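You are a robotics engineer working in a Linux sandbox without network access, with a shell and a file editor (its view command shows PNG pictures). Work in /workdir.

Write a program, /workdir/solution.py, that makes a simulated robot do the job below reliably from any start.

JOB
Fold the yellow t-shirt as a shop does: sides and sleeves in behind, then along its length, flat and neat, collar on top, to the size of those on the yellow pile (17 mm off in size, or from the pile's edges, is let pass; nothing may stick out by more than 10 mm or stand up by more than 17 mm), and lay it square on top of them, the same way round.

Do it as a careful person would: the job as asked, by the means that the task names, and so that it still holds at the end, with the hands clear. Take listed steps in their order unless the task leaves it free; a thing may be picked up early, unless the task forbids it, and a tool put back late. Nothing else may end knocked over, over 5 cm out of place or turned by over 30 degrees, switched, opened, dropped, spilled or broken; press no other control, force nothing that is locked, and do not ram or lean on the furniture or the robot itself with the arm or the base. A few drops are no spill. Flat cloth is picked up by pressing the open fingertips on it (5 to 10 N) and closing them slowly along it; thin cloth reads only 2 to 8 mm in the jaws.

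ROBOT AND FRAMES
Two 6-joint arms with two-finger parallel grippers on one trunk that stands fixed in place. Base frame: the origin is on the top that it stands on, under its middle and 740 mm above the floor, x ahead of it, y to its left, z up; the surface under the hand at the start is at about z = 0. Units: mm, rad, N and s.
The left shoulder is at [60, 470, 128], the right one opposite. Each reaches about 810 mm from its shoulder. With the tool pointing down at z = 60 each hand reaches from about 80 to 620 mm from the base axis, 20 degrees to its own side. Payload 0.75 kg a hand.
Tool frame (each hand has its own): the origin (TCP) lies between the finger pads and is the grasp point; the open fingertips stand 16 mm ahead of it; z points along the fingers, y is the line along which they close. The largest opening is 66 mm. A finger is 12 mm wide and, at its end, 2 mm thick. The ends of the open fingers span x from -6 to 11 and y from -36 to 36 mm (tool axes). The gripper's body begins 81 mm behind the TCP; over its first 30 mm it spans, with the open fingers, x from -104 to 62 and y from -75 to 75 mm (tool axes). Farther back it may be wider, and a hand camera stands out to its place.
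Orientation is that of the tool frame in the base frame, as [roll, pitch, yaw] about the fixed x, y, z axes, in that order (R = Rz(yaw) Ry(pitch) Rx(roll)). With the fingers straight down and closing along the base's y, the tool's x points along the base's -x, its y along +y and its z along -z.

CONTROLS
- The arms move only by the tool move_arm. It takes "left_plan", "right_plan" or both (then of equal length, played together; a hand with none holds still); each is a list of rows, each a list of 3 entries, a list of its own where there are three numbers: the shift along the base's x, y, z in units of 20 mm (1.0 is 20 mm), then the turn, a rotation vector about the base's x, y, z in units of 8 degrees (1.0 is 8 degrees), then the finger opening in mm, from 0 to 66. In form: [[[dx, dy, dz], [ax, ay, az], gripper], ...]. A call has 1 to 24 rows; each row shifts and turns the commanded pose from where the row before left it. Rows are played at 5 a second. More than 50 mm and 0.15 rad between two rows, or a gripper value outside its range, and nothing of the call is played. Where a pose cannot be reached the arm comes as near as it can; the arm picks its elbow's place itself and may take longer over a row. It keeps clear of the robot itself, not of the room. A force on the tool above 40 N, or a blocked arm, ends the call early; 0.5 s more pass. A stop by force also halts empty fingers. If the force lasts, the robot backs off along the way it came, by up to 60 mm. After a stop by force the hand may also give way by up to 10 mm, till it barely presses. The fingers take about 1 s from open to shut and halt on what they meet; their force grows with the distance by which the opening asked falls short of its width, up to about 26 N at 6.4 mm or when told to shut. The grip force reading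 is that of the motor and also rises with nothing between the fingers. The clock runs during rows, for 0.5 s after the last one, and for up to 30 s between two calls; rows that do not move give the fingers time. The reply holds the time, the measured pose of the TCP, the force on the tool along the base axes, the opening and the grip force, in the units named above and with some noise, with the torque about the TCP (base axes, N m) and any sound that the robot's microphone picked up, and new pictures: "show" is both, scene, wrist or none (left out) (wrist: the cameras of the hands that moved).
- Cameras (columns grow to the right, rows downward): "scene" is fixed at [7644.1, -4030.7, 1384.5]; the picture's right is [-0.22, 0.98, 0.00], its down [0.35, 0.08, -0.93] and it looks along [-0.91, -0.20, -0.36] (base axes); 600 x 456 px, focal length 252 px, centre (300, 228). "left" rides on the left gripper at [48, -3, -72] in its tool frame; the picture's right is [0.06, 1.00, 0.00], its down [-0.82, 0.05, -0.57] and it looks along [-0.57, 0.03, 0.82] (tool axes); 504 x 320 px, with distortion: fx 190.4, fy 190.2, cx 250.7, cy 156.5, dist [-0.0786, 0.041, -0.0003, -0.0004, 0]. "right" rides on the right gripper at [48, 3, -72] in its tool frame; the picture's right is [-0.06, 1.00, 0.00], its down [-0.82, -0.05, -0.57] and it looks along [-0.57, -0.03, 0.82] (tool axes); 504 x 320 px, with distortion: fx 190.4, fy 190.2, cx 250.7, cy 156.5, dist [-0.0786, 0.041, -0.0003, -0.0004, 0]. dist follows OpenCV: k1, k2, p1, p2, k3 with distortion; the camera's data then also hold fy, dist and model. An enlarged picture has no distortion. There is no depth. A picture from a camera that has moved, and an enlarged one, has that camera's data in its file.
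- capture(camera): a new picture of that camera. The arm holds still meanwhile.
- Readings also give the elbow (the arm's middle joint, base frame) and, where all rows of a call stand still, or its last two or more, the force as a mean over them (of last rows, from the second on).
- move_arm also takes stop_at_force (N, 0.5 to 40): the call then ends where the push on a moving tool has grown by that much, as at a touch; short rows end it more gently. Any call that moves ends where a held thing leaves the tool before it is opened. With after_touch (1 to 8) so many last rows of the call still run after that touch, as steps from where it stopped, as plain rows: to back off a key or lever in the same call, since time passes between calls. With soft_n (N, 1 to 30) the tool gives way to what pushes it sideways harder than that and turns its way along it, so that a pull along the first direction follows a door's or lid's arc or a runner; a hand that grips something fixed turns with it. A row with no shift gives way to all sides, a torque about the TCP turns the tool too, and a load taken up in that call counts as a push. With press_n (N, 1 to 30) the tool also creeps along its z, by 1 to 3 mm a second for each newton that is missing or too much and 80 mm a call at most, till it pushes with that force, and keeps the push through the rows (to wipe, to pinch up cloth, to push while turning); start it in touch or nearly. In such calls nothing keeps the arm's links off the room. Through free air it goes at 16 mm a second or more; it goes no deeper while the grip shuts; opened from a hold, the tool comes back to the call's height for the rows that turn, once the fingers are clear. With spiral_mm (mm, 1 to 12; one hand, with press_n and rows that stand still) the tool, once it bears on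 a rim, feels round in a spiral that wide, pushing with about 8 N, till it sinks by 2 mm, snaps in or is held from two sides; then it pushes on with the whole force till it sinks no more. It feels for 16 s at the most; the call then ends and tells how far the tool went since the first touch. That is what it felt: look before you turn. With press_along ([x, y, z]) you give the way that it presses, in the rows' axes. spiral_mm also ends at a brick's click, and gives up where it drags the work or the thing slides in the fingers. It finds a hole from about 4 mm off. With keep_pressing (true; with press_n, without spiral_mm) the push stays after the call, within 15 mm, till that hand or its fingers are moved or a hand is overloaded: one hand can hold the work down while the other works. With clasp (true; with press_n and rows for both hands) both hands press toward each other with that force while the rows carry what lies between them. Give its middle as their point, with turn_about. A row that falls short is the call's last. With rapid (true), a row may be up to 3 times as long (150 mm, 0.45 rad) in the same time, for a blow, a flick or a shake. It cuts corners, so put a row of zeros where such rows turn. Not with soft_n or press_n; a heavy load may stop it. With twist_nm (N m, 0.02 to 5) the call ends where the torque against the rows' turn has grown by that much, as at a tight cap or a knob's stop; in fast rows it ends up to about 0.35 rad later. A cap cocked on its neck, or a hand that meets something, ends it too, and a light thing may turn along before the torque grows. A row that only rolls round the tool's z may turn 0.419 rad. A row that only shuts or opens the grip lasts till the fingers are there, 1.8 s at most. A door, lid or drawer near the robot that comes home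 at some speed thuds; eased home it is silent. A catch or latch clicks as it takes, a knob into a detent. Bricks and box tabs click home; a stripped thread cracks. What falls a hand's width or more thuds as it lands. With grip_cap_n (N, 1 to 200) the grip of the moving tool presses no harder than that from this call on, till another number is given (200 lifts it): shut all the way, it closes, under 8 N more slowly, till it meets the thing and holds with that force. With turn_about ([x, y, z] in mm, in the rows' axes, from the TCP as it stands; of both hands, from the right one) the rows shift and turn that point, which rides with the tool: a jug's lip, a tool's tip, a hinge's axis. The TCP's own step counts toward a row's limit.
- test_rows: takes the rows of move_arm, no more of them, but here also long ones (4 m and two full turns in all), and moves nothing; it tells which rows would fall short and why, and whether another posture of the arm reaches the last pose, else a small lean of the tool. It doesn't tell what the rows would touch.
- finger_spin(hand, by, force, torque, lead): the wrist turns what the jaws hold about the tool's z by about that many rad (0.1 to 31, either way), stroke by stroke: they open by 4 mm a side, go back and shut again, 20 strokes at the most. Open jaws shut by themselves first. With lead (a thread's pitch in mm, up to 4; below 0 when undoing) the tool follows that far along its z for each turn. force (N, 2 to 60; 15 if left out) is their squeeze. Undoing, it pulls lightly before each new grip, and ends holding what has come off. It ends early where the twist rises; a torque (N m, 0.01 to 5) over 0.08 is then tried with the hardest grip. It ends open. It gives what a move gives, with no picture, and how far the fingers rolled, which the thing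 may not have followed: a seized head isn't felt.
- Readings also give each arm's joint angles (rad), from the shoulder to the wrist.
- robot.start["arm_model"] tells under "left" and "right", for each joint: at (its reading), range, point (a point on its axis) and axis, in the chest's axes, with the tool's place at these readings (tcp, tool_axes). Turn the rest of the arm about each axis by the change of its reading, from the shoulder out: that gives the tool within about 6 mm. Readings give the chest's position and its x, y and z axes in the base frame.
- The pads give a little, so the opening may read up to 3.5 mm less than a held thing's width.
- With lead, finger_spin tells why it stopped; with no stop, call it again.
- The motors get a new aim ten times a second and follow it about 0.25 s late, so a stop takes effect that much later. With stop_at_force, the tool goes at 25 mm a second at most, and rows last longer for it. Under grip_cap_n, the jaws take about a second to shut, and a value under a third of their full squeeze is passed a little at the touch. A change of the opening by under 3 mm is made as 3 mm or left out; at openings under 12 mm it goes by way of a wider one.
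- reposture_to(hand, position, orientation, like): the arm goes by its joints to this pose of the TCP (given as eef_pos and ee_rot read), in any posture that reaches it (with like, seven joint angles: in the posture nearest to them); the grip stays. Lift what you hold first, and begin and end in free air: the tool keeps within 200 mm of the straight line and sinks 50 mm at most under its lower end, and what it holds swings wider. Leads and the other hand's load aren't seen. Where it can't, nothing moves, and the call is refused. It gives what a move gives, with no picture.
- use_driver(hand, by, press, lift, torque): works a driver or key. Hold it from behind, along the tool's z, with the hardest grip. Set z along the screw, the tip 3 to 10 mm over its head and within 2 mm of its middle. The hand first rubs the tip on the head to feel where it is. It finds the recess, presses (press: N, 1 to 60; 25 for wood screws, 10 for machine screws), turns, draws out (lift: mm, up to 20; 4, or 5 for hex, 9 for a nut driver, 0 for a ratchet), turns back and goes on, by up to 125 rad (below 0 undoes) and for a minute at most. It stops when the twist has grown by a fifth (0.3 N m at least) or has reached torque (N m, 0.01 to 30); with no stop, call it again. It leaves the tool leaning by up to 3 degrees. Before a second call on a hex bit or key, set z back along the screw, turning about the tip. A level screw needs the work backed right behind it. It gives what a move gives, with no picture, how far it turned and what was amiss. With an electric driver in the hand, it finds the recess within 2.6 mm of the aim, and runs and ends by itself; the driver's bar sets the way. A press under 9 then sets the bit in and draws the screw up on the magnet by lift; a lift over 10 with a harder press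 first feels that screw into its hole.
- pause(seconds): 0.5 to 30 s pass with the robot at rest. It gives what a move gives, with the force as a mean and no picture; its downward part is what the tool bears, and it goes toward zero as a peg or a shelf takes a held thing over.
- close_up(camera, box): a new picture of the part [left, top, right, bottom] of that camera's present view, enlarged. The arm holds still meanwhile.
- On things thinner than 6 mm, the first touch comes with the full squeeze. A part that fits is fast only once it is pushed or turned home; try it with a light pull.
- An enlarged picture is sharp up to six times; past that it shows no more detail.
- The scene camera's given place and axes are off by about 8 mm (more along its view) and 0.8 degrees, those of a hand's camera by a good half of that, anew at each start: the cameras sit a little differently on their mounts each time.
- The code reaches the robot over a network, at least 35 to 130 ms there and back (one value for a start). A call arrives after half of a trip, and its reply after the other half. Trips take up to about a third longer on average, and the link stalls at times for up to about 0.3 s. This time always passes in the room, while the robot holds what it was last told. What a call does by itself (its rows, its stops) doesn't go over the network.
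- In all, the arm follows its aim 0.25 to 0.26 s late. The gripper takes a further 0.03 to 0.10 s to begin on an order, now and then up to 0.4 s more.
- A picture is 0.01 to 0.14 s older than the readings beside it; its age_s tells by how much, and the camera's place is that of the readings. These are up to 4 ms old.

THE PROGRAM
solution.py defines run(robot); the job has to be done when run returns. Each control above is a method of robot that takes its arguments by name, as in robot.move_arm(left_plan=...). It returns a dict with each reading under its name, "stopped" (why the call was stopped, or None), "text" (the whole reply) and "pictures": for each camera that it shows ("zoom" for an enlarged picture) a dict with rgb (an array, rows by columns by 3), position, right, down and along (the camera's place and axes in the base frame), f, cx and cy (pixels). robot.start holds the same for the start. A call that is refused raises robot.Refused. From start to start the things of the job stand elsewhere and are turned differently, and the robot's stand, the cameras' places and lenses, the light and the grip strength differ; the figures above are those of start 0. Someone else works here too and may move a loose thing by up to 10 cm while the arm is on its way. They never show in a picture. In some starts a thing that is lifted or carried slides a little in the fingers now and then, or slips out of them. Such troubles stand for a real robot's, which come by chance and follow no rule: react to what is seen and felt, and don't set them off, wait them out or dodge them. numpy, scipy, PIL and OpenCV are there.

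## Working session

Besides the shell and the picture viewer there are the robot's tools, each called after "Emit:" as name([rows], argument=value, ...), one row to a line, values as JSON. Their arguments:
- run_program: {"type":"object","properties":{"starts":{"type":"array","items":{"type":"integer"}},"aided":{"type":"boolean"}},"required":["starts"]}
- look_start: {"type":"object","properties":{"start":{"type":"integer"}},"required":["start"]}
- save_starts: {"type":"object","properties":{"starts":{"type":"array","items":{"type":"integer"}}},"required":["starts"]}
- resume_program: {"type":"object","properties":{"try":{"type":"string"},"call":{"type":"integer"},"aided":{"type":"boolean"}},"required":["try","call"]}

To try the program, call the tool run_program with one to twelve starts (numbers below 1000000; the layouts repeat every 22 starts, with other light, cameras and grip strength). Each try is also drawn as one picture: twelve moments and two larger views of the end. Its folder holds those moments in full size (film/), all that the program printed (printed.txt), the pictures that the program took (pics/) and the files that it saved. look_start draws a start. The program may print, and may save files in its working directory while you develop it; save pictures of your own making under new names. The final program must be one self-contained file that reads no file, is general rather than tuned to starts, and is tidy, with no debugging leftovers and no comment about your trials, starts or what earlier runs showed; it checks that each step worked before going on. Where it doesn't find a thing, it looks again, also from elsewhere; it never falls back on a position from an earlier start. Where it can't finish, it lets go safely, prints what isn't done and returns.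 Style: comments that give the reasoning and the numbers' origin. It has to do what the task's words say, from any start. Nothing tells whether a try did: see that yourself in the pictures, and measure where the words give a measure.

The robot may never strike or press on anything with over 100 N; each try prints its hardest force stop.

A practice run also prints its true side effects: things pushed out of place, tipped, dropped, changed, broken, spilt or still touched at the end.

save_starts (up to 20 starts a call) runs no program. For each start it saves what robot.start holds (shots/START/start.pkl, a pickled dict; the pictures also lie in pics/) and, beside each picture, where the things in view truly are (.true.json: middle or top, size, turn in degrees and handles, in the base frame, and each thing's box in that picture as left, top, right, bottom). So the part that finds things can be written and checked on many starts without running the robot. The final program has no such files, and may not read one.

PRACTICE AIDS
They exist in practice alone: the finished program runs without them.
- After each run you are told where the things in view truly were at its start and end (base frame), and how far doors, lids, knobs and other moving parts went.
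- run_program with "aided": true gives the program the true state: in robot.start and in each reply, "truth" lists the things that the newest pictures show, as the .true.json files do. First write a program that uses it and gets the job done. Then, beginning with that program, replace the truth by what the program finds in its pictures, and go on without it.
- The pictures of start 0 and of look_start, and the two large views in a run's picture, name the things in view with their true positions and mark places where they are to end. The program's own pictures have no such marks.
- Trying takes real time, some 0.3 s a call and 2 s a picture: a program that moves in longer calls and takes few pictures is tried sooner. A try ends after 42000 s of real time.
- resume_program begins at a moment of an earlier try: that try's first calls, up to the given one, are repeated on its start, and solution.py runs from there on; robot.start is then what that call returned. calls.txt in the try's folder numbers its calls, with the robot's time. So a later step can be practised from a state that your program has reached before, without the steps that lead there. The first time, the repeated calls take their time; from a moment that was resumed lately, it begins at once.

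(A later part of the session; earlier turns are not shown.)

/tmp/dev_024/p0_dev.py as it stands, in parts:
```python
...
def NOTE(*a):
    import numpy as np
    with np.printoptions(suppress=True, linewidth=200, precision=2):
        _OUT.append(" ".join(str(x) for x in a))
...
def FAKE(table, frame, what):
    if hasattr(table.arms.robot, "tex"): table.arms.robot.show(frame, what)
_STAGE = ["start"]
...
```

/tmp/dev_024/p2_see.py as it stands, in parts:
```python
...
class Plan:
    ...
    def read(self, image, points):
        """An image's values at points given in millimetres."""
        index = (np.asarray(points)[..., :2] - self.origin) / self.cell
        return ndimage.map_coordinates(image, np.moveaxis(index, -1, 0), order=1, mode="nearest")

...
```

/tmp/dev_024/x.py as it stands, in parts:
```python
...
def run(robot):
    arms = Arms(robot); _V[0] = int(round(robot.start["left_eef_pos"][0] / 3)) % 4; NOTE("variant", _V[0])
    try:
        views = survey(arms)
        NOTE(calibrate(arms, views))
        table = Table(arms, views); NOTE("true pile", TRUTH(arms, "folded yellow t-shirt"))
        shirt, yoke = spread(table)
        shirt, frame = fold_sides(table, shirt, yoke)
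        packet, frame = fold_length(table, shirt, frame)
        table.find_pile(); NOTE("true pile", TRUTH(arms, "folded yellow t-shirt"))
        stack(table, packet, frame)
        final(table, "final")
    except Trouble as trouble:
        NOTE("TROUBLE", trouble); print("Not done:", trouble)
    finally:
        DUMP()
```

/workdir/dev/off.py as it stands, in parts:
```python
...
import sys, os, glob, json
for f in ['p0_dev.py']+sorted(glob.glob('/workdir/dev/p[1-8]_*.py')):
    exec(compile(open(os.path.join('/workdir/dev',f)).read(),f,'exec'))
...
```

```bash
cd /workdir/dev && cat p6_spread.py p7_fold.py p8_stack.py
```

```text
# ---------------------------------------------------------------------------
# Spreading the shirt: it is hung from two points and drawn onto the table,
# by turns towards the robot and away from it, till it lies flat.
# ---------------------------------------------------------------------------
FLAT_AREA = 140000.     # of the shirt without a wrinkle, in square millimetres


def far_ends(shirt, frame):
    """The two points of a heap that lie farthest apart, but away from the print, which marks the shirt's middle."""
    rim = shirt.plan.xy[np.abs(shirt.depth - 21) < shirt.plan.cell / 2][::2]
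    ink = shirt.printed()
    shy = np.maximum(0, 85 - np.linalg.norm(rim - np.median(ink, axis=0), axis=1)) if len(ink) > 60 else np.zeros(len(rim))
    worth = np.linalg.norm(rim[:, None] - rim, axis=2) - shy[:, None] - shy
    pair = rim[list(np.unravel_index(worth.argmax(), worth.shape))]
    # The hand on the pile's side reaches round the pole, so it gets the point that lies farther out.
    outer = np.argmax(frame.local(pair) @ (1, -0.8))
    return {hand: pair[outer if sign < 0 else 1 - outer] for hand, sign in sides_of(frame).items()}


def corners(shirt, frame, end):
    """For each hand, a point just inside the shirt's corner on its side, at the far (1) or the near (-1) end."""
    points = shirt.plan.xy[shirt.depth > 17]
    return {hand: points[np.argmax(frame.local(points) @ (end, 0.8 * sign))] for hand, sign in sides_of(frame).items()}


def flaw(shirt, yoke, miss):
    """How badly the shirt is spread; about 1 where a sleeve or a corner begins to be tucked under."""
    room = reaches(shirt, yoke)
    sleeves, hem = room[:, STATIONS < 150].max(1), room[:, -5:-2].mean(1)
    NOTE("flaw", (FLAT_AREA - shirt.area) / 7000, miss / 1.5, sleeves, hem, len(shirt.printed()))  # DEV
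    return max((FLAT_AREA - shirt.area) / 7000, miss / 1.5, (215 - sleeves.min()) / 30, (WIDTH - hem.sum()) / 15,
               np.ptp(hem) / 55, len(shirt.printed()) / 200)


def squaring(frame, points):
    """The turn that brings the line between the two hands' points square across the frame."""
    return wrap(heading(sides_of(frame)["left"] * frame.axes[1]) - heading(points["left"] - points["right"]))


def two_landings(arms, points, z, across, slack, twist):
    """Spots at which both hands can pinch at once, and the strain of each."""
    spots, costs, beside, leans = {}, {}, None, inward_leans(points)
    for hand in farther_first(points):
        spots[hand], costs[hand] = landing(arms, hand, points[hand], z, across, slack, leans[hand], 0, beside, twist)
        beside = posture(hand, spots[hand]) if costs[hand] < HOPELESS else None
    NOTE("two", spots, costs)  # DEV
    return spots, costs


def fetch(arms, point, goal):
    """Has the hand that reaches a point of the cloth draw it a hand's length towards a goal."""
    way = unit(goal - point) * min(130, np.linalg.norm(goal - point))
    options = {h: landing(arms, h, point, 2, heading(way), rad(90)) for h in HANDS}
    hand = min(HANDS, key=lambda h: options[h][1])
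    spot, cost = options[hand]
    if cost > HOPELESS:
        return False
    STAGE("fetch")  # DEV
    stand_back(arms, other(hand))
    stand_off(arms, {hand: spot})
    pinch(arms, {hand: spot}, 30, height=56, force=6)
    move = Move(arms, [hand]).to({hand: shifted(spot, z=25)})
    move.to({hand: aloft(arms, hand, point + way, 14, spot[3])[0]}).play()
    let_go(arms, [hand], 36)
    return True


class Line:
    """Both hands, with the cloth held between them."""

    def __init__(self, arms):
        self.arms, self.held = arms, dict(arms.spot)
        line = (self.held["left"] - self.held["right"])[:2]
        self.middle, self.span, self.side = self.held["right"][:2] + line / 2, np.linalg.norm(line), heading(line)

    def spots(self, centre, z, span, turn):
        """The spots that have the line's middle there and the line turned by that much, and their strain."""
        half = span / 2 * towards(self.side + turn)
        return both_aloft(self.arms, {"left": centre + half, "right": centre - half}, z,
                          {h: self.held[h][3] + turn for h in HANDS})

    def stretch(self):
        """Parts the hands step by step till the cloth holds them back.  Returns the span at which it is just taut."""
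        arms = self.arms
        across = unit((arms.spot["left"] - arms.spot["right"])[:2])

        def spans():
            return np.array([(arms.spot["left"] - arms.spot["right"])[:2], (arms.tip("left") - arms.tip("right"))[:2]]) @ across

        # The two arms give 2 mm for each newton and the grip slips at about 10 N, hence the short steps.
        slack = []
        while spans()[0] < 440 and all(strain(arms, h, arms.spot[h], 0) < 5 for h in HANDS):
            Move(arms, HANDS).to({h: shifted(arms.spot[h], sign * 6.5 * across) for h, sign in zip(HANDS, (1, -1))}).play()
            slack.append(spans() @ (1, -1))
            if slack[-1] > min(slack) + 6 or not holding(arms, HANDS):
                break
        NOTE("stretch", np.array(slack), spans())  # DEV
        return spans()[1] - 4


def hang_and_lay(table, frame, end, length, span=None):
    """Lifts what both hands hold till it hangs free, and draws it onto the frame's far (1) or near (-1) end.

    If the span that makes it taut is not known, that is felt for, and the cloth is shaken out.
    """
    arms, line, way = table.arms, Line(table.arms), end * frame.axes[0]
    turn = squaring(frame, line.held)
    top, rest = length + 45, frame.world((LENGTH - 27 if end > 0 else 10, 0))
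    centre = rest - way * (0.65 * length + 25)
    lift = Move(arms, HANDS).to({h: make_spot(s, 45, s[3], s[4:]) for h, s in line.held.items()})
    if not (lift.play() and holding(arms, HANDS)):
        return
    move = Move(arms, HANDS).to(line.spots((line.middle + centre) / 2, 0.55 * top, span or line.span + 25, 0.7 * turn)[0], 42)
    move.to(line.spots(centre, top, span or line.span + 45, turn)[0], 42)
    if span is None:
        move.play(learn=1)
        span, move = line.stretch(), Move(arms, HANDS)
        for shift in (60, -60, 60, -60):
            move.to(line.spots(centre + way * shift, top, span - 10, turn)[0], 110)

    def trouble(place):
        spots, cost = line.spots(place, 12, span, turn)
        return cost + sum(max(0., 45 - table.pile.beyond(spot)) for spot in spots.values())

    rest = easiest([(np.hypot(*shift) / 15, rest + np.array(shift) @ frame.axes)
                    for shift in itertools.product(-end * np.arange(0, 91, 30), (-50, -25, 0, 25, 50))], trouble)[0]
    NOTE("rest", frame.local(rest), span)  # DEV
    for back, z, step in ((length + 25, top, 42), (length + 25, top, 42), (length, length - 15, 42), (45, 45, 42), (0, 12, 30)):
        move.to(line.spots(rest - way * back, z, span, turn)[0], step, rows=2)
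    move.play()


def spread(table):
    """Gets the shirt to lie flat and face down, with its collar towards the robot.  Returns it and its yoke's frame."""
    arms, frame = table.arms, table.work_place()
    shirt, end = table.find_shirt(table.heap, 10), 1
    for attempt in range(12):
        heap = shirt.area < 0.42 * FLAT_AREA
        end = -1 if heap else end
        points = far_ends(shirt, frame) if heap else corners(shirt, frame, end)
        across = heading(points["left"] - points["right"]) if heap else frame.angle
        spots, costs = two_landings(arms, points, 3 if heap else 1, across, rad(90 if heap else 45), squaring(frame, points))
        hard = max(HANDS, key=costs.get)
        if costs[hard] > HOPELESS:
            goal = frame.world((LENGTH / 3, 70 * sides_of(frame)[hard]))
            if not (fetch(arms, points[hard], goal) or fetch(arms, shirt.centre, goal)):
                raise Trouble("the shirt is out of reach")
            shirt = table.find_shirt(Frame((shirt.centre * 2 + goal) / 3, 0).area((-170, 170), (-170, 170)), 8)
            continue
        STAGE(f"hang heap={heap} end={end}")  # DEV
        stand_off(arms, spots)
        pinch(arms, spots, 30 if heap else 28, height=56 if heap else 35, force=6.5)
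        hem = end > 0 and abs(np.linalg.norm(points["left"] - points["right"]) - (WIDTH - 30)) < 35
        hang_and_lay(table, frame, end, 340 if heap else 400, np.linalg.norm(points["left"] - points["right"]) + 5 if hem else None)
        let_go(arms, HANDS, 38, dict.fromkeys(HANDS, 8 * end * frame.axes[0]))
        FAKE(table, frame, "flat")  # DEV
        if heap:
            table.find_pile()     # it may have been moved meanwhile
            frame = table.work_place()
        shirt = table.find_shirt(np.vstack([frame.area((-10, 440), (-160, 160)), frame.area((40, 180), (-225, 225))[::3]]), 5)
        yoke, miss = shirt.fit_yoke()
        if flaw(shirt, yoke, miss) < 0.9 + 0.1 * attempt and abs(wrap(yoke.angle - frame.angle)) < rad(20) and end > 0:
            return shirt, yoke
        # Hung by the hem again, a shirt that is nearly flat mostly comes right; otherwise the other end gets its turn.
        end = 1 if end < 0 or (miss < 3.2 and attempt % 3 == 1) else -1
    raise Trouble("the shirt would not spread out flat")


# ---------------------------------------------------------------------------
# Folding a shirt that lies spread and face down.
# ---------------------------------------------------------------------------
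BITE = 19.      # of the cloth's edge, that the fingers take to turn a side in


def middle_line(shape, yoke):
    """The yoke's frame, turned half way towards the middle of the tail so that both flaps get wide enough."""
    tail = (STATIONS > 280) & (STATIONS < 390)
    one, two = reaches(shape, yoke)[:, tail]
    return Frame(yoke.origin, yoke.angle + 0.6 * np.median((one - two) / 2 / STATIONS[tail]))


def strip_line(shape, frame, stations=STATIONS[2:-3]):
    """The frame that runs midway between the two sides of the narrow shirt."""
    one, two = reaches(shape, frame, stations)
    slope, offset = np.polyfit(stations, (one - two) / 2, 1)
    return Frame(frame.world((0, offset)), frame.angle + slope)


class Turn:
    """One hand's turning in of a side, by its outermost cloth between two values of u."""

    def __init__(self, arms, hand, shape, frame, sign, zone):
        self.arms, self.hand, self.frame, self.sign, self.half = arms, hand, frame, sign, zone[3]
        self.outward = sign * frame.axes[1]
        points = shape.plan.xy[shape.depth > 9]
        points = points[shape.inside(points + BITE * self.outward) > 0]
        u, v = frame.local(points).T
        point = points[np.argmax(np.where((u > zone[0]) & (u < zone[1]), sign * v + zone[2] * u, -np.inf))]
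        self.grip = Grip(arms, hand, point + BITE * self.outward, -self.outward, BITE)

    def way(self):
        """The pinched point goes to its mirror image in the fold line, less what the fold's bend takes up."""
        spot = self.grip.spot
        u, out = self.frame.local(spot) * (1, self.sign)
        goal = min(2 * self.half - out + 4, self.half - 14)
        height = 0.38 * (out - goal) + 12
        self.note = (self.hand, self.sign, round(u), round(out), round(goal))  # DEV
        return [aloft(self.arms, self.hand, self.frame.world((u, self.sign * (out + share * (goal - out)))), z, spot[3],
                      (1 - share) * spot[4:] + share * rad(12) * self.outward)[0]
                for share, z in ((0.2, 0.8 * height), (0.65, height), (1, 13))]

    def postures(self):
        return [posture(self.hand, spot) for spot in [self.grip.start()] + self.way()]


def turn_in(arms, shape, frame, needs):
    """Turns in the first of the needed (side, zone), and another with the other hand if the two keep apart.

    Returns those that were held to the end.
    """
    turns = {h: Turn(arms, h, shape, frame, *needs[0]) for h in HANDS}
    first = min(HANDS, key=lambda h: turns[h].grip.cost + 0.002 * np.linalg.norm(turns[h].grip.spot[:3] - SHOULDER[h]))
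    if turns[first].grip.cost > HOPELESS:
        raise Trouble("a side of the shirt is out of reach")
    turns, jobs, second = {first: turns[first]}, {first: needs[0]}, other(first)
    for sign, zone in needs[1:]:
        if sign != needs[0][0] and zone != needs[0][1] and all(n[0] != sign for n in needs[:needs.index((sign, zone))]):
            turn = Turn(arms, second, shape, frame, sign, zone)
            if turn.grip.cost < 6 and all(arm_gap({first: a, second: b}) > 55
                                          for a, b in zip(turns[first].postures(), turn.postures())):
                turns[second], jobs[second] = turn, (sign, zone)
                break
    else:
        stand_back(arms, second)
    held = take(arms, {h: t.grip for h, t in turns.items()}, 7)
    if held:
        ways, move = {h: turns[h].way() for h in held}, Move(arms, held)
        NOTE("  turn", [turns[h].note for h in held])  # DEV
        for k in range(3):
            move.to({h: way[k] for h, way in ways.items()}, step=30)
        move.play()
    done = [jobs[h] for h in held if holding(arms, [h])]
    let_go(arms, turns, 28, {h: -t.outward * 14 * (h in held) for h, t in turns.items()})
    return done


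def smooth_in(arms, frame, sign, u, reach, half):
    """Rolls a flap farther in by stroking it: the fold moves by two thirds of the stroke."""
    outward = sign * frame.axes[1]
    point = frame.world((u, sign * (reach - 18)))
    options = {h: landing(arms, h, point, 4, frame.angle, lean=-rad(10) * outward) for h in HANDS}
    hand = min(HANDS, key=lambda h: options[h][1])
    spot, stroke = options[hand][0], -outward * min(1.4 * (reach - half), 44)
    NOTE("  smooth", hand, sign, u, round(reach), round(np.linalg.norm(stroke)))  # DEV
    stand_back(arms, other(hand))
    stand_off(arms, {hand: spot})
    Move(arms, [hand]).to({hand: shifted(spot, z=35)}, 24).play(learn=1)
    pressed = pressing(hand, shifted(spot, z=-3), 0, beyond=0)
    move = Move(arms, [hand]).to({hand: pressed}, 14).to({hand: shifted(pressed, stroke)}, 11).to()
    move.to({hand: shifted(spot, stroke, 100)}).play()


def fold_sides(table, shirt, yoke):
    """Turns both sides and sleeves in over the back.  Returns the narrow shirt and its frame."""
    arms, frame = table.arms, middle_line(shirt, yoke)
    zones, tidy, waist = VARIANT_ZONES()  # DEV
    needs = [(sign, zone) for zone in zones for sign in (-1, 1)]
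    for _ in range(12):
        STAGE("side")  # DEV
        done = turn_in(arms, shirt, frame, needs)
        needs = [need for need in needs if need not in done]
        if not needs: FAKE(table, frame, "strip")  # DEV
        shirt = table.find_shirt(np.vstack([frame.area((-10, 440), (-125, 125))]
                                           + [frame.area((40, 180), (-225, 225))[::3]] * bool(needs)), 7)
        room = reaches(shirt, frame)
        NOTE("room", frame.origin, round(math.degrees(frame.angle), 1), *room[:, ::3].round().astype(int))  # DEV
        needs = needs or [(sign, zone) for sign, side in zip((1, -1), room) for zone in tidy
                          if side[(STATIONS > zone[0]) & (STATIONS < zone[1])].max() > 124]
        if not needs:
            break
    else:
        raise Trouble("the sides would not stay turned in")
    for _ in range(4):
        wanted = 90 - waist * np.clip(1.5 - np.abs(STATIONS - 240) / 80, 0, 1)
        spare = reaches(shirt, frame) - wanted
        side = spare.max(1).argmax()
        if spare.max() < 8:
            break
        STAGE("smooth")  # DEV
        u = np.clip(STATIONS[spare[side] > spare.max() - 3].mean(), 55, 395)
        near = np.abs(STATIONS - u) < 25
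        smooth_in(arms, frame, 1 - 2 * side, u, (wanted + spare[side])[near].mean(), wanted[near].mean() - 2)
        shirt = table.find_shirt(frame.area((-10, 440), (-110, 110)), 7)
        NOTE("room", *reaches(shirt, frame)[:, ::3].round().astype(int))  # DEV
    return shirt, strip_line(shirt, frame)


def take_shoulders(arms, shape, frame):
    """Has the hands pinch the narrow shirt's shoulders.  Returns their grips, or None if one has missed.

    Only upright fingers pinch surely, and the grippers are too bulky to stand upright side by side,
    so the first one leans out of the way before the second one comes.
    """
    room = reaches(shape, frame, np.array([45.]))[:, 0]
    places = {h: sign * np.clip(room[int(sign < 0)] - 13, 62, 78) for h, sign in sides_of(frame).items()}
    edges = {h: frame.world((ends(shape, frame, v)[0], v)) for h, v in places.items()}
    grips, beside = {}, None
    for hand in farther_first(edges)[::-1]:
        grip = grips[hand] = Grip(arms, hand, edges[hand], frame.axes[0], 23, beside=beside)
        NOTE("shoulder", hand, frame.local(grip.spot), grip.spot[3:], grip.cost)  # DEV
        if beside is None:
            stand_back(arms, other(hand))
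        if not take(arms, {hand: grip}, 6):
            let_go(arms, grips, 30)
            return None
        if beside is None:
            spot = aloft(arms, hand, grip.spot, 14, grip.spot[3], rad(38) * unit(edges[other(hand)] - edges[hand]))[0]
            Move(arms, [hand]).to({hand: spot}).play()
            beside = posture(hand, spot)
    return grips


def fold_length(table, shirt, frame):
    """Folds the narrow shirt's top half over onto its tail, which turns the chest up.  Returns the packet and its frame."""
    arms = table.arms
    for _ in range(4):
        STAGE("length")  # DEV
        line = frame.local(shirt.outline)[:, 0].min() + PACKET[0] + 13    # the bend takes up the 13 mm
        grips = take_shoulders(arms, shirt, frame)
        if grips:
            break
        shirt = table.find_shirt(frame.area((-10, 440), (-110, 110)), 7)
    else:
        raise Trouble("the shoulders could not be pinched")
    held = {h: frame.local(g.spot) for h, g in grips.items()}

    def way(share, z):
        points = {h: frame.world((u + share * 2 * (line - u), v)) for h, (u, v) in held.items()}
        spots, cost = both_aloft(arms, points, z, {h: g.spot[3] for h, g in grips.items()},
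                                 {h: lean - share * rad(12) * grips[h].inward for h, lean in inward_leans(points).items()})
        NOTE("   way", z, round(cost, 1))  # DEV
        return spots

    move = Move(arms, HANDS)
    for share, z in ((0.02, 35), (0.28, 115), (0.55, 135), (0.9, 55)):
        move.to(way(share, z), step=40)
    move.play(learn=1)
    Move(arms, HANDS).to(way(1, 24), step=30).play()
    let_go(arms, HANDS, 33, {h: 20 * g.inward for h, g in grips.items()})
    FAKE(table, frame, "packet")  # DEV
    packet = table.find_shirt(frame.area((line - 10, 2 * line + 10), (-110, 110)), 14)
    return packet, strip_line(packet, frame, line + np.arange(25., 180, 10))


# ---------------------------------------------------------------------------
# Laying the folded shirt on the pile.
# ---------------------------------------------------------------------------
def side_grips(arms, packet, frame, u):
    """Grips for both hands across the packet's two sides, level with each other.

    The outer finger dips well below the inner one, so that it gets under all the layers.
    """
    room = reaches(packet, frame, np.array([u]))[:, 0]
    return {h: Grip(arms, h, frame.world((u, sign * room[int(sign < 0)])), -sign * frame.axes[1], 24, slack=rad(20), dip=rad(15))
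            for h, sign in sides_of(frame).items()}


def stack(table, packet, frame):
    """Takes the packet by its sides near the collar, lets it hang, and draws it onto the pile, fold first."""
    arms, pile = table.arms, table.pile
    fold, collar = np.percentile(frame.local(packet.points)[:, 0], [0.1, 99.9])
    NOTE("packet", frame.origin, frame.angle, fold, collar, collar - fold, reaches(packet, frame, np.arange(fold + 10, collar - 20, 20)).sum(0).round())  # DEV
    STAGE("stack")  # DEV
    grips = side_grips(arms, packet, frame, collar - 78)
    NOTE("carry", {h: (frame.local(g.spot), g.spot[3:], g.cost) for h, g in grips.items()})  # DEV
    take(arms, grips, 12, 50)
    held = {h: frame.local(g.spot) - ((fold + collar) / 2, 0) for h, g in grips.items()}
    hang = np.mean([u for u, _ in held.values()]) + (collar - fold) / 2 + 8
    lying = Frame(frame.world(((fold + collar) / 2, 0)), frame.angle)
    turn, high = wrap(pile.angle - frame.angle), pile.top + hang + 25

    def spots(place, ahead, z, pitch=1., inward=1.):
        """The hands' spots for the packet's lying at a place, shifted ahead and raised, and their strain."""
        angle = wrap(place.angle - frame.angle)
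        leans = {h: rot_z(angle)[:2, :2] @ (g.spot[4:] + rad(15) * (inward * g.inward + pitch * frame.axes[0]))
                 for h, g in grips.items()}
        return both_aloft(arms, {h: place.world(p + (ahead, 0)) for h, p in held.items()}, z,
                          {h: g.spot[3] + angle for h, g in grips.items()}, leans)

    def go(steps, size, **options):
        move = Move(arms, HANDS)
        for step in steps:
            NOTE("   way", np.array(step[1:]), round(spots(*step)[1], 1), {h: (s[3:], forward(h, posture(h, s))[1][:, 2]) for h, s in spots(*step)[0].items()})  # DEV
            move.to(spots(*step)[0], size)
        return move.play(**options)

    start, over = lying.world((-0.85 * hang, 0)), pile.world((-0.3 * hang, 0))
    go([(lying, -5, 45, .3, .3), (lying, -0.3 * hang, 0.78 * hang, .9, .9), (lying, -0.85 * hang, high),
        (Frame((start + over) / 2, frame.angle + turn / 2), 0, high), (pile, -0.3 * hang, high), (pile, -0.65 * hang, high), (pile, -hang, high)], 40, learn=0.7)
    KEEP("hang", [arms.view("right"), arms.view("left")]); t = TRUTH(arms); NOTE("hang", t and (t["own_corners"], t["neck"], t["centre"]), [arms.width(h) for h in HANDS])  # DEV
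    go([(pile, 8 - hang, pile.top + hang - 10), (pile, -0.6 * hang, pile.top + 0.66 * hang), (pile, -20, pile.top + 50)], 30, learn=1)
    go([(pile, 6, pile.top + 36), (pile, 4, pile.top + 23, .6), (pile, 3, pile.top + 11, .3)], 30)
    let_go(arms, HANDS, 36, {h: 14 * sign * pile.axes[1] for h, sign in sides_of(pile).items()})
    stand_back(arms, *HANDS)
```

```bash
cd /workdir/dev && python3 - <<'E'
s=open('p0_dev.py').read()
s=s.replace('if hasattr(table.arms.robot, "tex"): table','if type(table.arms.robot).__name__ == "Fake": table')
open('p0_dev.py','w').write(s)
s=open('x.py').read()
s=s.replace('''    finally:''','''    except Exception:
        import traceback; NOTE("CRASH", traceback.format_exc()); print("crash")
    finally:''')
open('x.py','w').write(s)
E
grep -n "^class" fake.py; ls ../runs | tail -15; for s in 0 21 1 5 7 18 9 10 12 3 4 16; do echo "--- $s"; grep -E "^(pile|tops|true pile|work place|stretch|rest|TIGHT|=====|NO CLEAR)|STOPPED|SHORT" ../runs/024_start$s/log.txt | cut -c1-170 | sed -E "s/true pile.*'centre': (\[[^]]*\]).*/TRUE \1/"; done; cat piles.json | head -c 900
```

```text
4:class Fake:
021_start13
022_start13
023_start21
024_start0
024_start1
024_start10
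024_start12
024_start16
024_start18
024_start21
024_start3
024_start4
024_start5
024_start7
024_start9
--- 0
pile [ 165.49 -213.02] 32.2 [220.44 175.32] score 1.23 miss 1.8 62.099999999999994
tops [np.float64(2.33), np.float64(2.77), np.float64(2.86), np.float64(2.35), np.float64(1.77), np.float64(1.3)]
pile [ 169.48 -209.73] 31.1 [213.38 176.6 ] score 1.31 miss 1.3 62.099999999999994
TRUE [167.0, -211.0, 52.0]
work place (np.float64(6.4), array([120., 210.]), -17)
===== hang heap=True end=-1 call 73
stretch [1.66 1.92 0.74 3.47 2.32 2.41 5.49 7.59] [346.16 338.57]
rest [10. -0.] 334.57342225859514
#94 t=90.2 wall=598 rapid |l n=8 [175. 366.  16.] e=[  10.  -22. -100.] w=12.9 Fz=0.0 |r n=8 [81.7 50.1 19.8] e=[  4. -16. -99.] w=12.2 Fz=-1.5 SHORT row 1 (row 1: the ar
--- 21
pile [ -13.57 -244.48] 14.9 [216.8  175.84] score 1.22 miss 1.3 62.099999999999994
tops [np.float64(1.96), np.float64(2.28), np.float64(2.26), np.float64(1.76), np.float64(1.21), np.float64(0.74)]
pile [ -15.47 -240.18] 14.9 [226.5  186.27] score 1.32 miss 1.6 41.4
TRUE [-15.0, -245.0, 52.0]
work place (np.float64(14.3), array([ 90., 180.]), -13)
===== hang heap=True end=-1 call 78
stretch [ 0.41 -2.91 -0.41 -2.41 -1.41 -1.22  0.02  1.02  5.04] [364.34 359.3 ]
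rest [40. 25.] 355.3026728666192
#97 t=91.9 wall=605 rapid |l n=7 [179.6 366.7  21. ] e=[ 5. -2.  9.] w=3.1 Fz=-0.2 |r n=7 [95.8 21.1 21.1] e=[ 1. -2.  9.] w=2.5 Fz=0.4 SHORT row 7 (row 7: the arm would 
#100 t=93.3 wall=624  |l n=8 [180.8 369.   20.8] e=[   7.  -16. -104.] w=13.1 Fz=-2.4 |r n=8 [94.5 27.1 20.8] e=[   2.  -13. -104.] w=12.4 Fz=-0.4 SHORT row 1 (row 1: the
--- 1
pile [ 186.15 -205.18] -19.9 [220.25 177.  ] score 1.24 miss 1.5 62.099999999999994
tops [np.float64(2.29), np.float64(2.72), np.float64(2.86), np.float64(2.35), np.float64(1.8), np.float64(1.35)]
pile [ 189.37 -210.29] -18.9 [216.82 180.19] score 1.28 miss 1.7 62.099999999999994
TRUE [197.0, -209.0, 52.0]
work place (np.float64(2.3), array([140., 200.]), -19)
===== hang heap=True end=-1 call 79
stretch [-1.07 -2.16 -0.1   1.1   0.99  2.12  2.47  4.2 ] [345.96 341.76]
rest [10.  0.] 337.76411281562287
--- 5
pile [ 191.79 -209.21] -32.1 [223.31 178.79] score 1.24 miss 1.5 62.099999999999994
tops [np.float64(2.47), np.float64(2.87), np.float64(2.72), np.float64(2.19), np.float64(1.66), np.float64(1.25)]
pile [ 201.03 -207.44] -33.2 [229.68 193.11] score 1.29 miss 1.8 41.4
TRUE [197.0, -212.0, 52.0]
work place (np.float64(7.1), array([150., 230.]), -21)
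===== hang heap=True end=-1 call 73
stretch [-0.9   1.14  0.83  0.5   1.45  2.49  4.69  7.1 ] [348.6 341.5]
rest [10.  0.] 337.49930281457733
--- 7
pile [ 219.91 -150.44] -10.1 [227.54 176.44] score 1.27 miss 1.7 62.099999999999994
tops [np.float64(2.38), np.float64(2.8), np.float64(2.85), np.float64(2.34), np.float64(1.8), np.float64(1.37)]
pile [ 224.33 -155.9 ] -8.2 [217.09 185.69] score 1.33 miss 1.9 62.099999999999994
TRUE [226.0, -151.0, 52.0]
work place (np.float64(10.5), array([160., 240.]), -20)
===== hang heap=True end=-1 call 74
stretch [-0.08  1.35  1.06  1.39 -0.86  1.95  4.12  5.52] [347.88 342.36]
rest [10.  0.] 338.3607651398588
--- 18
pile [ 250.64 -225.99] 29.9 [220.48 178.24] score 1.33 miss 2.2 62.099999999999994
tops [np.float64(2.3), np.float64(2.71), np.float64(2.93), np.float64(2.49), np.float64(1.95), np.float64(1.44)]
pile [ 249.81 -226.32] 29.1 [218.16 176.93] score 1.33 miss 1.4 62.099999999999994
TRUE [251.0, -228.0, 52.0]
work place (np.float64(2.3), array([130., 190.]), -19)
===== hang heap=True end=-1 call 80
stretch [3.25 0.54 1.42 2.97 3.4  4.76 7.56] [335.07 327.51]
rest [10. -0.] 323.505006057928
--- 9
pile [ 117.37 -230.65] -6.4 [219.47 176.22] score 1.24 miss 1.4 62.099999999999994
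tops [np.float64(2.27), np.float64(2.68), np.float64(2.85), np.float64(2.42), np.float64(1.91), np.float64(1.46)]
pile [ 122.21 -229.78] -7.2 [212.64 177.12] score 1.34 miss 1.6 62.099999999999994
TRUE [125.0, -231.0, 52.0]
work place (np.float64(0.7), array([130., 170.]), -19)
===== hang heap=True end=-1 call 72
stretch [ 0.72 -0.05  0.53 -0.27  2.94  5.15  9.23] [331.82 322.59]
rest [10. -0.] 318.58591272539104
--- 10
pile [ 196.98 -207.63] -5.9 [232.27 177.41] score 1.34 miss 1.5 62.099999999999994
tops [np.float64(2.23), np.float64(2.69), np.float64(2.93), np.float64(2.43), np.float64(1.83), np.float64(1.31)]
pile [ 199.72 -208.32] -5.7 [221.82 180.04] score 1.33 miss 1.6 62.099999999999994
TRUE [201.0, -210.0, 52.0]
work place (np.float64(5.9), array([120., 190.]), -18)
===== hang heap=True end=-1 call 76
stretch [ 1.21 -1.87  0.95  0.67  0.12  0.56  4.42] [333.07 328.66]
rest [10. 25.] 324.65702199501766
#97 t=93.6 wall=664 rapid |l n=8 [187.6 386.2  18.8] e=[  3.   2. -96.] w=38.5 Fz=-3.1 |r n=8 [84.8 71.8 15.6] e=[  -1.   -6. -101.] w=37.8 Fz=0.0 SHORT row 5 (row 5: the
--- 12
pile [  84.15 -223.8 ] 11.1 [218.54 175.76] score 1.26 miss 1.3 62.099999999999994
tops [np.float64(2.18), np.float64(2.61), np.float64(2.92), np.float64(2.49), np.float64(1.93), np.float64(1.44)]
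pile [  84.89 -219.38] 9.6 [216.02 176.94] score 1.33 miss 1.4 62.099999999999994
TRUE [84.0, -222.0, 52.0]
work place (np.float64(1.5), array([130., 190.]), -18)
===== hang heap=True end=-1 call 85
stretch [10.08 13.08 20.55] [270.45 249.9 ]
rest [10. -0.] 245.90492435688108
--- 3
pile [ 172.22 -168.83] -8.5 [225.24 176.96] score 1.33 miss 1.5 62.099999999999994
tops [np.float64(2.33), np.float64(2.75), np.float64(2.87), np.float64(2.39), np.float64(1.86), np.float64(1.4)]
pile [ 177.99 -173.16] -6.9 [216.38 185.98] score 1.31 miss 1.9 62.099999999999994
TRUE [175.0, -168.0, 52.0]
work place (np.float64(5.3), array([150., 220.]), -19)
===== hang heap=True end=-1 call 81
stretch [ 1.2  -0.25  0.11  2.5   3.02  5.85] [318.88 313.03]
rest [10. -0.] 309.03472669359815
#99 t=93.7 wall=672 rapid |l n=8 [202.5 381.2  17.2] e=[  4.  -4. -98.] w=37.4 Fz=4.2 |r n=8 [111.6  85.7  16.5] e=[  4.  -6. -99.] w=37.7 Fz=1.8 STOPPED stopped in row 5
--- 4
pile [ 212.74 -192.9 ] 23.9 [233.44 177.56] score 1.27 miss 1.9 62.099999999999994
tops [np.float64(2.27), np.float64(2.7), np.float64(2.92), np.float64(2.43), np.float64(1.88), np.float64(1.38)]
pile [ 220.09 -190.47] 22.9 [217.69 179.02] score 1.28 miss 1.3 62.099999999999994
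TRUE [222.0, -191.0, 52.0]
work place (np.float64(18.9), array([ 90., 190.]), -13)
===== hang heap=True end=-1 call 80
stretch [ 2.71 -0.14 -0.96 -0.69 -2.61  0.81  2.29  5.23] [343.5  338.27]
rest [40.  0.] 334.26766374571076
#101 t=93.3 wall=624 rapid |l n=8 [162.5 351.3  18.2] e=[  0. -11. -97.] w=25.0 Fz=-4.5 |r n=8 [92.3 16.1 13.9] e=[   6.  -22. -105.] w=25.5 Fz=-0.1 STOPPED stopped in ro
--- 16
pile [ 254.72 -101.36] -11.8 [227.77 176.43] score 1.35 miss 1.6 62.099999999999994
tops [np.float64(0.82), np.float64(0.94), np.float64(0.98), np.float64(0.86), np.float64(0.71), np.float64(0.57)]
pile [ 258.35 -103.09] -11.4 [221.04 181.96] score 1.35 miss 1.7 62.099999999999994
TRUE [253.0, -103.0, 52.0]
work place (np.float64(42.8), array([140., 280.]), -23)
===== hang heap=True end=-1 call 69
TIGHT arms 56 pole 86 intrusion 0 joints -0.17
#77 t=69.8 wall=367 rapid |l n=15 [353.5 296.5 317.9] e=[-64.   6. -67.] w=3.2 Fz=-10.9 |r n=15 [299.8  78.8 333.2] e=[-26.  12. -48.] w=2.3 Fz=14.2 SHORT row 12 (row 12:
stretch [] [224.3 224.3]
rest [10. -0.] 220.29525212847778
TIGHT arms 117 pole 54 intrusion 0 joints -0.18
#78 t=72.8 wall=412 rapid |l n=24 [499.5 242.8 384.8] e=[ 302. -142.  372.] w=3.2 Fz=-6.7 |r n=24 [417.4  35.7 399.2] e=[ 301. -143.  373.] w=2.3 Fz=3.6 SHORT row 11 (row
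TIGHT arms 147 pole 340 intrusion 0 joints -0.07
{"0": [167.0, -211.0, 31.0, 137.0, 153.0], "1": [197.0, -209.0, -19.0, 175.0, 46.0], "2": [255.0, -171.0, 8.0, 111.0, 208.0], "3": [175.0, -168.0, -8.0, 75.0, 173.0], "4": [222.0, -191.0, 23.0, 45.0, 149.0], "5": [197.0, -212.0, -34.0, 175.0, 26.0], "6": [203.0, -176.0, -13.0, 170.0, 146.0], "7": [226.0, -151.0, -9.0, 133.0, 127.0], "8": [239.0, -199.0, -36.0, 176.0, 233.0], "9": [125.0, -231.0, -7.0, 161.0, 97.0], "10": [201.0, -210.0, -6.0, 124.0, 121.0], "11": [165.0, -272.0, -12.0, 139.0, 141.0], "12": [84.0, -222.0, 8.0, 128.0, 125.0], "13": [229.0, -265.0, -28.0, 195.0, 89.0], "14": [127.0, -186.0, 18.0, 168.0, 168.0], "15": [40.0, -208.0, 24.0, 9.0, 161.0], "16": [253.0, -103.0, -13.0, 72.0, 226.0], "17": [38.0, 229.0, -170.0, 20.0, -179.0], "18": [251.0, -228.0, 29.0, 174.0, 44.0], "19": [123.0, -232.0, 3.0, 195.0, 70.0], "20": [252.0, -115.0, -33.0, 118.0, 148.0], "21": [-15.0, 
```

```bash
cd /workdir/dev && cat off.py; cat t22.py; cat t18.py; cat t21.py; cat res.py
```

```text
# offline helpers
import sys, os, glob, json
for f in ['p0_dev.py']+sorted(glob.glob('/workdir/dev/p[1-8]_*.py')):
    exec(compile(open(os.path.join('/workdir/dev',f)).read(),f,'exec'))
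np.set_printoptions(suppress=True,linewidth=200,precision=2)
class FakeRobot:
    def __init__(s,start): s.start=start
def UNPACK(x):
    if isinstance(x,list): return [UNPACK(y) for y in x]
    if isinstance(x,dict):
        if '__view__' in x:
            v=View.__new__(View); v.fellow=np.r_[0,DRAWN_IN]; v.unhidden=None; v.layers=None; v.gain=np.ones(3,np.float32); v.__dict__.update(x['__view__'])
            if v.rgb.ndim<3: v.rgb=np.ascontiguousarray(cv2.imdecode(v.rgb,1)[...,::-1])
            return v
        return {k:UNPACK(v) for k,v in x.items()}
    return x
def load(run):
    L,K=pickle.load(open(f'/workdir/runs/{run}/log.pkl','rb')); return L,UNPACK(K)
def save(path,img): cv2.imwrite(path,np.ascontiguousarray(np.clip(img,0,255).astype(np.uint8)[...,::-1]))
def tile(ims,cols,labels=None):
    ims=[np.clip(i if i.ndim==3 else np.dstack([i]*3),0,255).astype(np.uint8) for i in ims]
    h=max(i.shape[0] for i in ims);w=max(i.shape[1] for i in ims)
    W=np.zeros((h*((len(ims)+cols-1)//cols),w*cols,3),np.uint8)
    for k,i in enumerate(ims):
        y,x=(k//cols)*h,(k%cols)*w; W[y:y+i.shape[0],x:x+i.shape[1]]=i
        if labels: cv2.putText(W,str(labels[k]),(x+3,y+14),0,.5,(255,0,255),1,cv2.LINE_AA)
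    return W
def grid(img,P,step=50):
    """plan image turned so that x is up and y is left, with a labelled grid"""
    im=np.ascontiguousarray(np.clip(img,0,255).astype(np.uint8)[::-1,::-1]); H,W=im.shape[:2]
    x0,y0=P.origin; x1,y1=P.xy[-1,-1]
    for x in range(int(np.ceil(x0/step))*step,int(x1)+1,step):
        r=int(round((x1-x)/P.cell)); cv2.putText(im,str(x),(1,r-2),0,.35,(200,0,0),1,cv2.LINE_AA)
        for y in range(int(np.ceil(y0/step))*step,int(y1)+1,step):
            c=int(round((y1-y)/P.cell)); cv2.drawMarker(im,(c,r),(255,0,0),cv2.MARKER_CROSS,5)
    for y in range(int(np.ceil(y0/step))*step,int(y1)+1,step):
        cv2.putText(im,str(y),(int((y1-y)/P.cell)+2,H-3),0,.35,(200,0,0),1,cv2.LINE_AA)
    return im
def px(P,xy):
    x1,y1=P.xy[-1,-1]; return (int(round((y1-xy[1])/P.cell)),int(round((x1-xy[0])/P.cell)))
def marks(im,P,T):
    if not T: return im
    for k,c in enumerate(T['own_corners']+[T['neck']]):
        cv2.circle(im,px(P,c),3,(0,0,255),-1); cv2.putText(im,['h0','h1','s2','s3','n'][k],tuple(np.add(px(P,c),(4,-3)).tolist()),0,.4,(0,0,255),1,cv2.LINE_AA)
    return im
PL=json.load(open('/workdir/dev/piles.json'))
def layout(s):
    L,K=load(f'012_start{s}' if s<11 else f'013_start{s}')
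    V=K['scan']+K['survey']; G={h:np.ones(3,np.float32) for h in HANDS}
    for v in V: v.gain=G[v.hand]
    balance(V); return L,K
def fake_table(s):
    q=PL[str(s)]; p=Pile.__new__(Pile); Frame.__init__(p,q[:2],rad(q[2])); p.top=62
    T=Table.__new__(Table); T.plan=Plan((0,0),850,5.); T.pile=p
    T.margin,T.things=pickle.load(open(f'/tmp/table{s}.pkl','rb'))[:2]
    T.arms=Arms(FakeRobot(pickle.load(open(f'/workdir/shots/{s}/start.pkl','rb')))); T.arms.skyline=T.skyline; T.arms.side=-1 if s==17 else 1
    return T
from t18 import *
R=sys.argv[1]; ims=[];lab=[]
for a in sys.argv[2].split(','):
    s,keys=a.split(':'); L,K=load(f'{R}_start{s}')
    for key in keys.split('+'):
        if not K.get(key): continue
        T=K[key+'_T']; base=62 if T['centre'][2]>45 else 0
        P=Plan(T['centre'],np.array([150,145]),1.25)
        H,q,n=relief(P,K[key],np.r_[0,np.arange(base+1,base+64,3.)])
        Hs=cv2.GaussianBlur(ndimage.median_filter(H,7),(0,0),2)
        P2=Plan(T['centre'],np.array([150,145]),.8)
        m=P2.mosaic(K[key][:4],base+20)[0]
        g=m[...,:2].mean(2); m=m*(1+1.0*(g-cv2.GaussianBlur(g,(0,0),16))/np.maximum(g,30))[...,None]
        c=cv2.applyColorMap(np.clip((H-base)*255/50,0,255).astype(np.uint8),cv2.COLORMAP_TURBO)[...,::-1]*np.clip(q/.4,0,1)[...,None]
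        im=marks(grid(m*.95,P2,100),P2,T); c=cv2.resize(grid(c,P,1000),im.shape[1::-1])
        if base:
            t=max([x for c_,a_,r in L[-40:] for x in r.get('truth') or [] if x['name'].startswith('folded')]+[dict(centre=[229,-265,0],corners=None)],key=lambda x:x['centre'][2])
            F=K.get('pile_frame',(229,-265,rad(-28))); F=Frame(F[:2],F[2])
            for x in (im,c): cv2.polylines(x,[np.array([px(P2,F.world((a*114.5,b*94.5))) for a,b in ((1,1),(1,-1),(-1,-1),(-1,1))])],True,(0,160,0),1)
        ims+=[np.hstack([im,cv2.resize(c,None,fx=.5,fy=1)[:0].reshape(im.shape[0],0,3)]),c]; lab+=[f'{s} {key} {T["top_z"]-base}','']
save('/tmp/a.png',tile(ims,int(sys.argv[3]) if len(sys.argv)>3 else 4,lab))
from off import *
import time
def relief(P,views,zs,win=5.):
    groups={}
    for v in views: groups.setdefault((v.hand,tuple(v.joints.round(3))),[]).append(v)
    sc=[]
    for z in zs:
        ims=[]
        for g in groups.values():
            lay=[P.lay(v,z) for v in g]
            w=np.array([l[1] for l in lay]).astype(float)**6; 
            gs=np.array([np.log(l[0][...,:2].mean(2).clip(5)) for l in lay])
            hp=np.array([cv2.GaussianBlur(x,(0,0),1.0/P.cell)-cv2.GaussianBlur(x,(0,0),4/P.cell) for x in gs])
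            a=((hp*w).sum(0)/(w.sum(0)+1e-30)).astype(np.float32); ok=(np.max([l[1] for l in lay],0)>.1).astype(np.float32)
            a=a/np.sqrt(cv2.GaussianBlur(a*a,(0,0),win/P.cell)+1e-6)
            ims.append((a*ok,ok))
        num=0;den=0
        for (a,oa),(b,ob) in itertools.combinations(ims,2):
            num=num+a*b; den=den+oa*ob
        sc.append(cv2.GaussianBlur(num,(0,0),win/P.cell)/(cv2.GaussianBlur(den,(0,0),win/P.cell)+.2))
    sc=np.array(sc); return np.array(zs)[sc.argmax(0)],sc.max(0),len(groups)
if __name__=='__main__':
    R=sys.argv[1]; S=[int(x) for x in sys.argv[2].split(',')]; key=sys.argv[3]
    ims=[];lab=[]
    for s in S:
        L,K=load(f'{R}_start{s}'); T=K[key+'_T']; t=time.time()
        P=Plan(T['centre'],np.array([150,140]),1.25)
        H,q,n=relief(P,K[key],np.arange(-4,70,2.))
        m=P.mosaic(K[key],18)[0]
        g=m[...,:2].mean(2); m=m*(1+1.2*(g-cv2.GaussianBlur(g,(0,0),12))/np.maximum(g,30))[...,None]
        c=cv2.applyColorMap(np.clip(H*4,0,255).astype(np.uint8),cv2.COLORMAP_TURBO)[...,::-1]*np.clip(q/.5,0,1)[...,None]
        ims+=[marks(grid(m*.95,P,100),P,T),grid(c,P,100)]; lab+=[f'{s} {T["top_z"]}',f'n={n} {time.time()-t:.0f}s']
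    save('/tmp/a.png',tile(ims,6,lab))
from off import *
ims=[];lab=[]
for a in sys.argv[1].split(','):
    R,s,c0,c1=(a.split(':')+['0','9999'])[:4]
    L,K=load(f'{R}_start{s}')
    for what,c,v in K['peek']:
        if int(c0)<=c<=int(c1): ims.append(cv2.resize(v.rgb,None,fx=.75,fy=.75,interpolation=cv2.INTER_AREA)); lab.append(f'{R} {s} {what} {c} {v.hand}')
save('/tmp/a.png',tile(ims,4,lab))
from off import *
print("STATES = {")
for run in sys.argv[1:]:
    L,K=load(run); V={v.hand:v for k in K if isinstance(K[k],list) for v in K[k] if isinstance(v,View)}
    print("   ",run.split('start')[1],":",{h:(V[h].offset.round(6).tolist(),V[h].mount.round(6).tolist(),V[h].gain.astype(float).round(3).tolist(),round(float(np.degrees(rot_vector(V[h].seat[1]))[0]),3)) for h in HANDS},",")
print('''}
def RESTORE(A, start):
    for h in HANDS:
        A.offset[h][:], A.mount[h][:], A.gain[h][:] = STATES[start][h][:3]
        A.grip[h] = 66. if A.width(h) > 60 else 0. if A.width(h) < 12 else A.width(h)
        r = forward(h, A.joints(h))[1]; lean = unit(r[:2, 2]) * math.acos(max(-1., min(1., -r[2, 2]))); tip = A.tip(h)
        A.spot[h] = make_spot(tip, tip[2], heading((tool(0, lean).T @ r)[:2, 0] * [1, -1]), lean)
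        A.aim[h] = forward(h, A.goal[h] - lag(A.goal[h])[1])[:2]
''')
```

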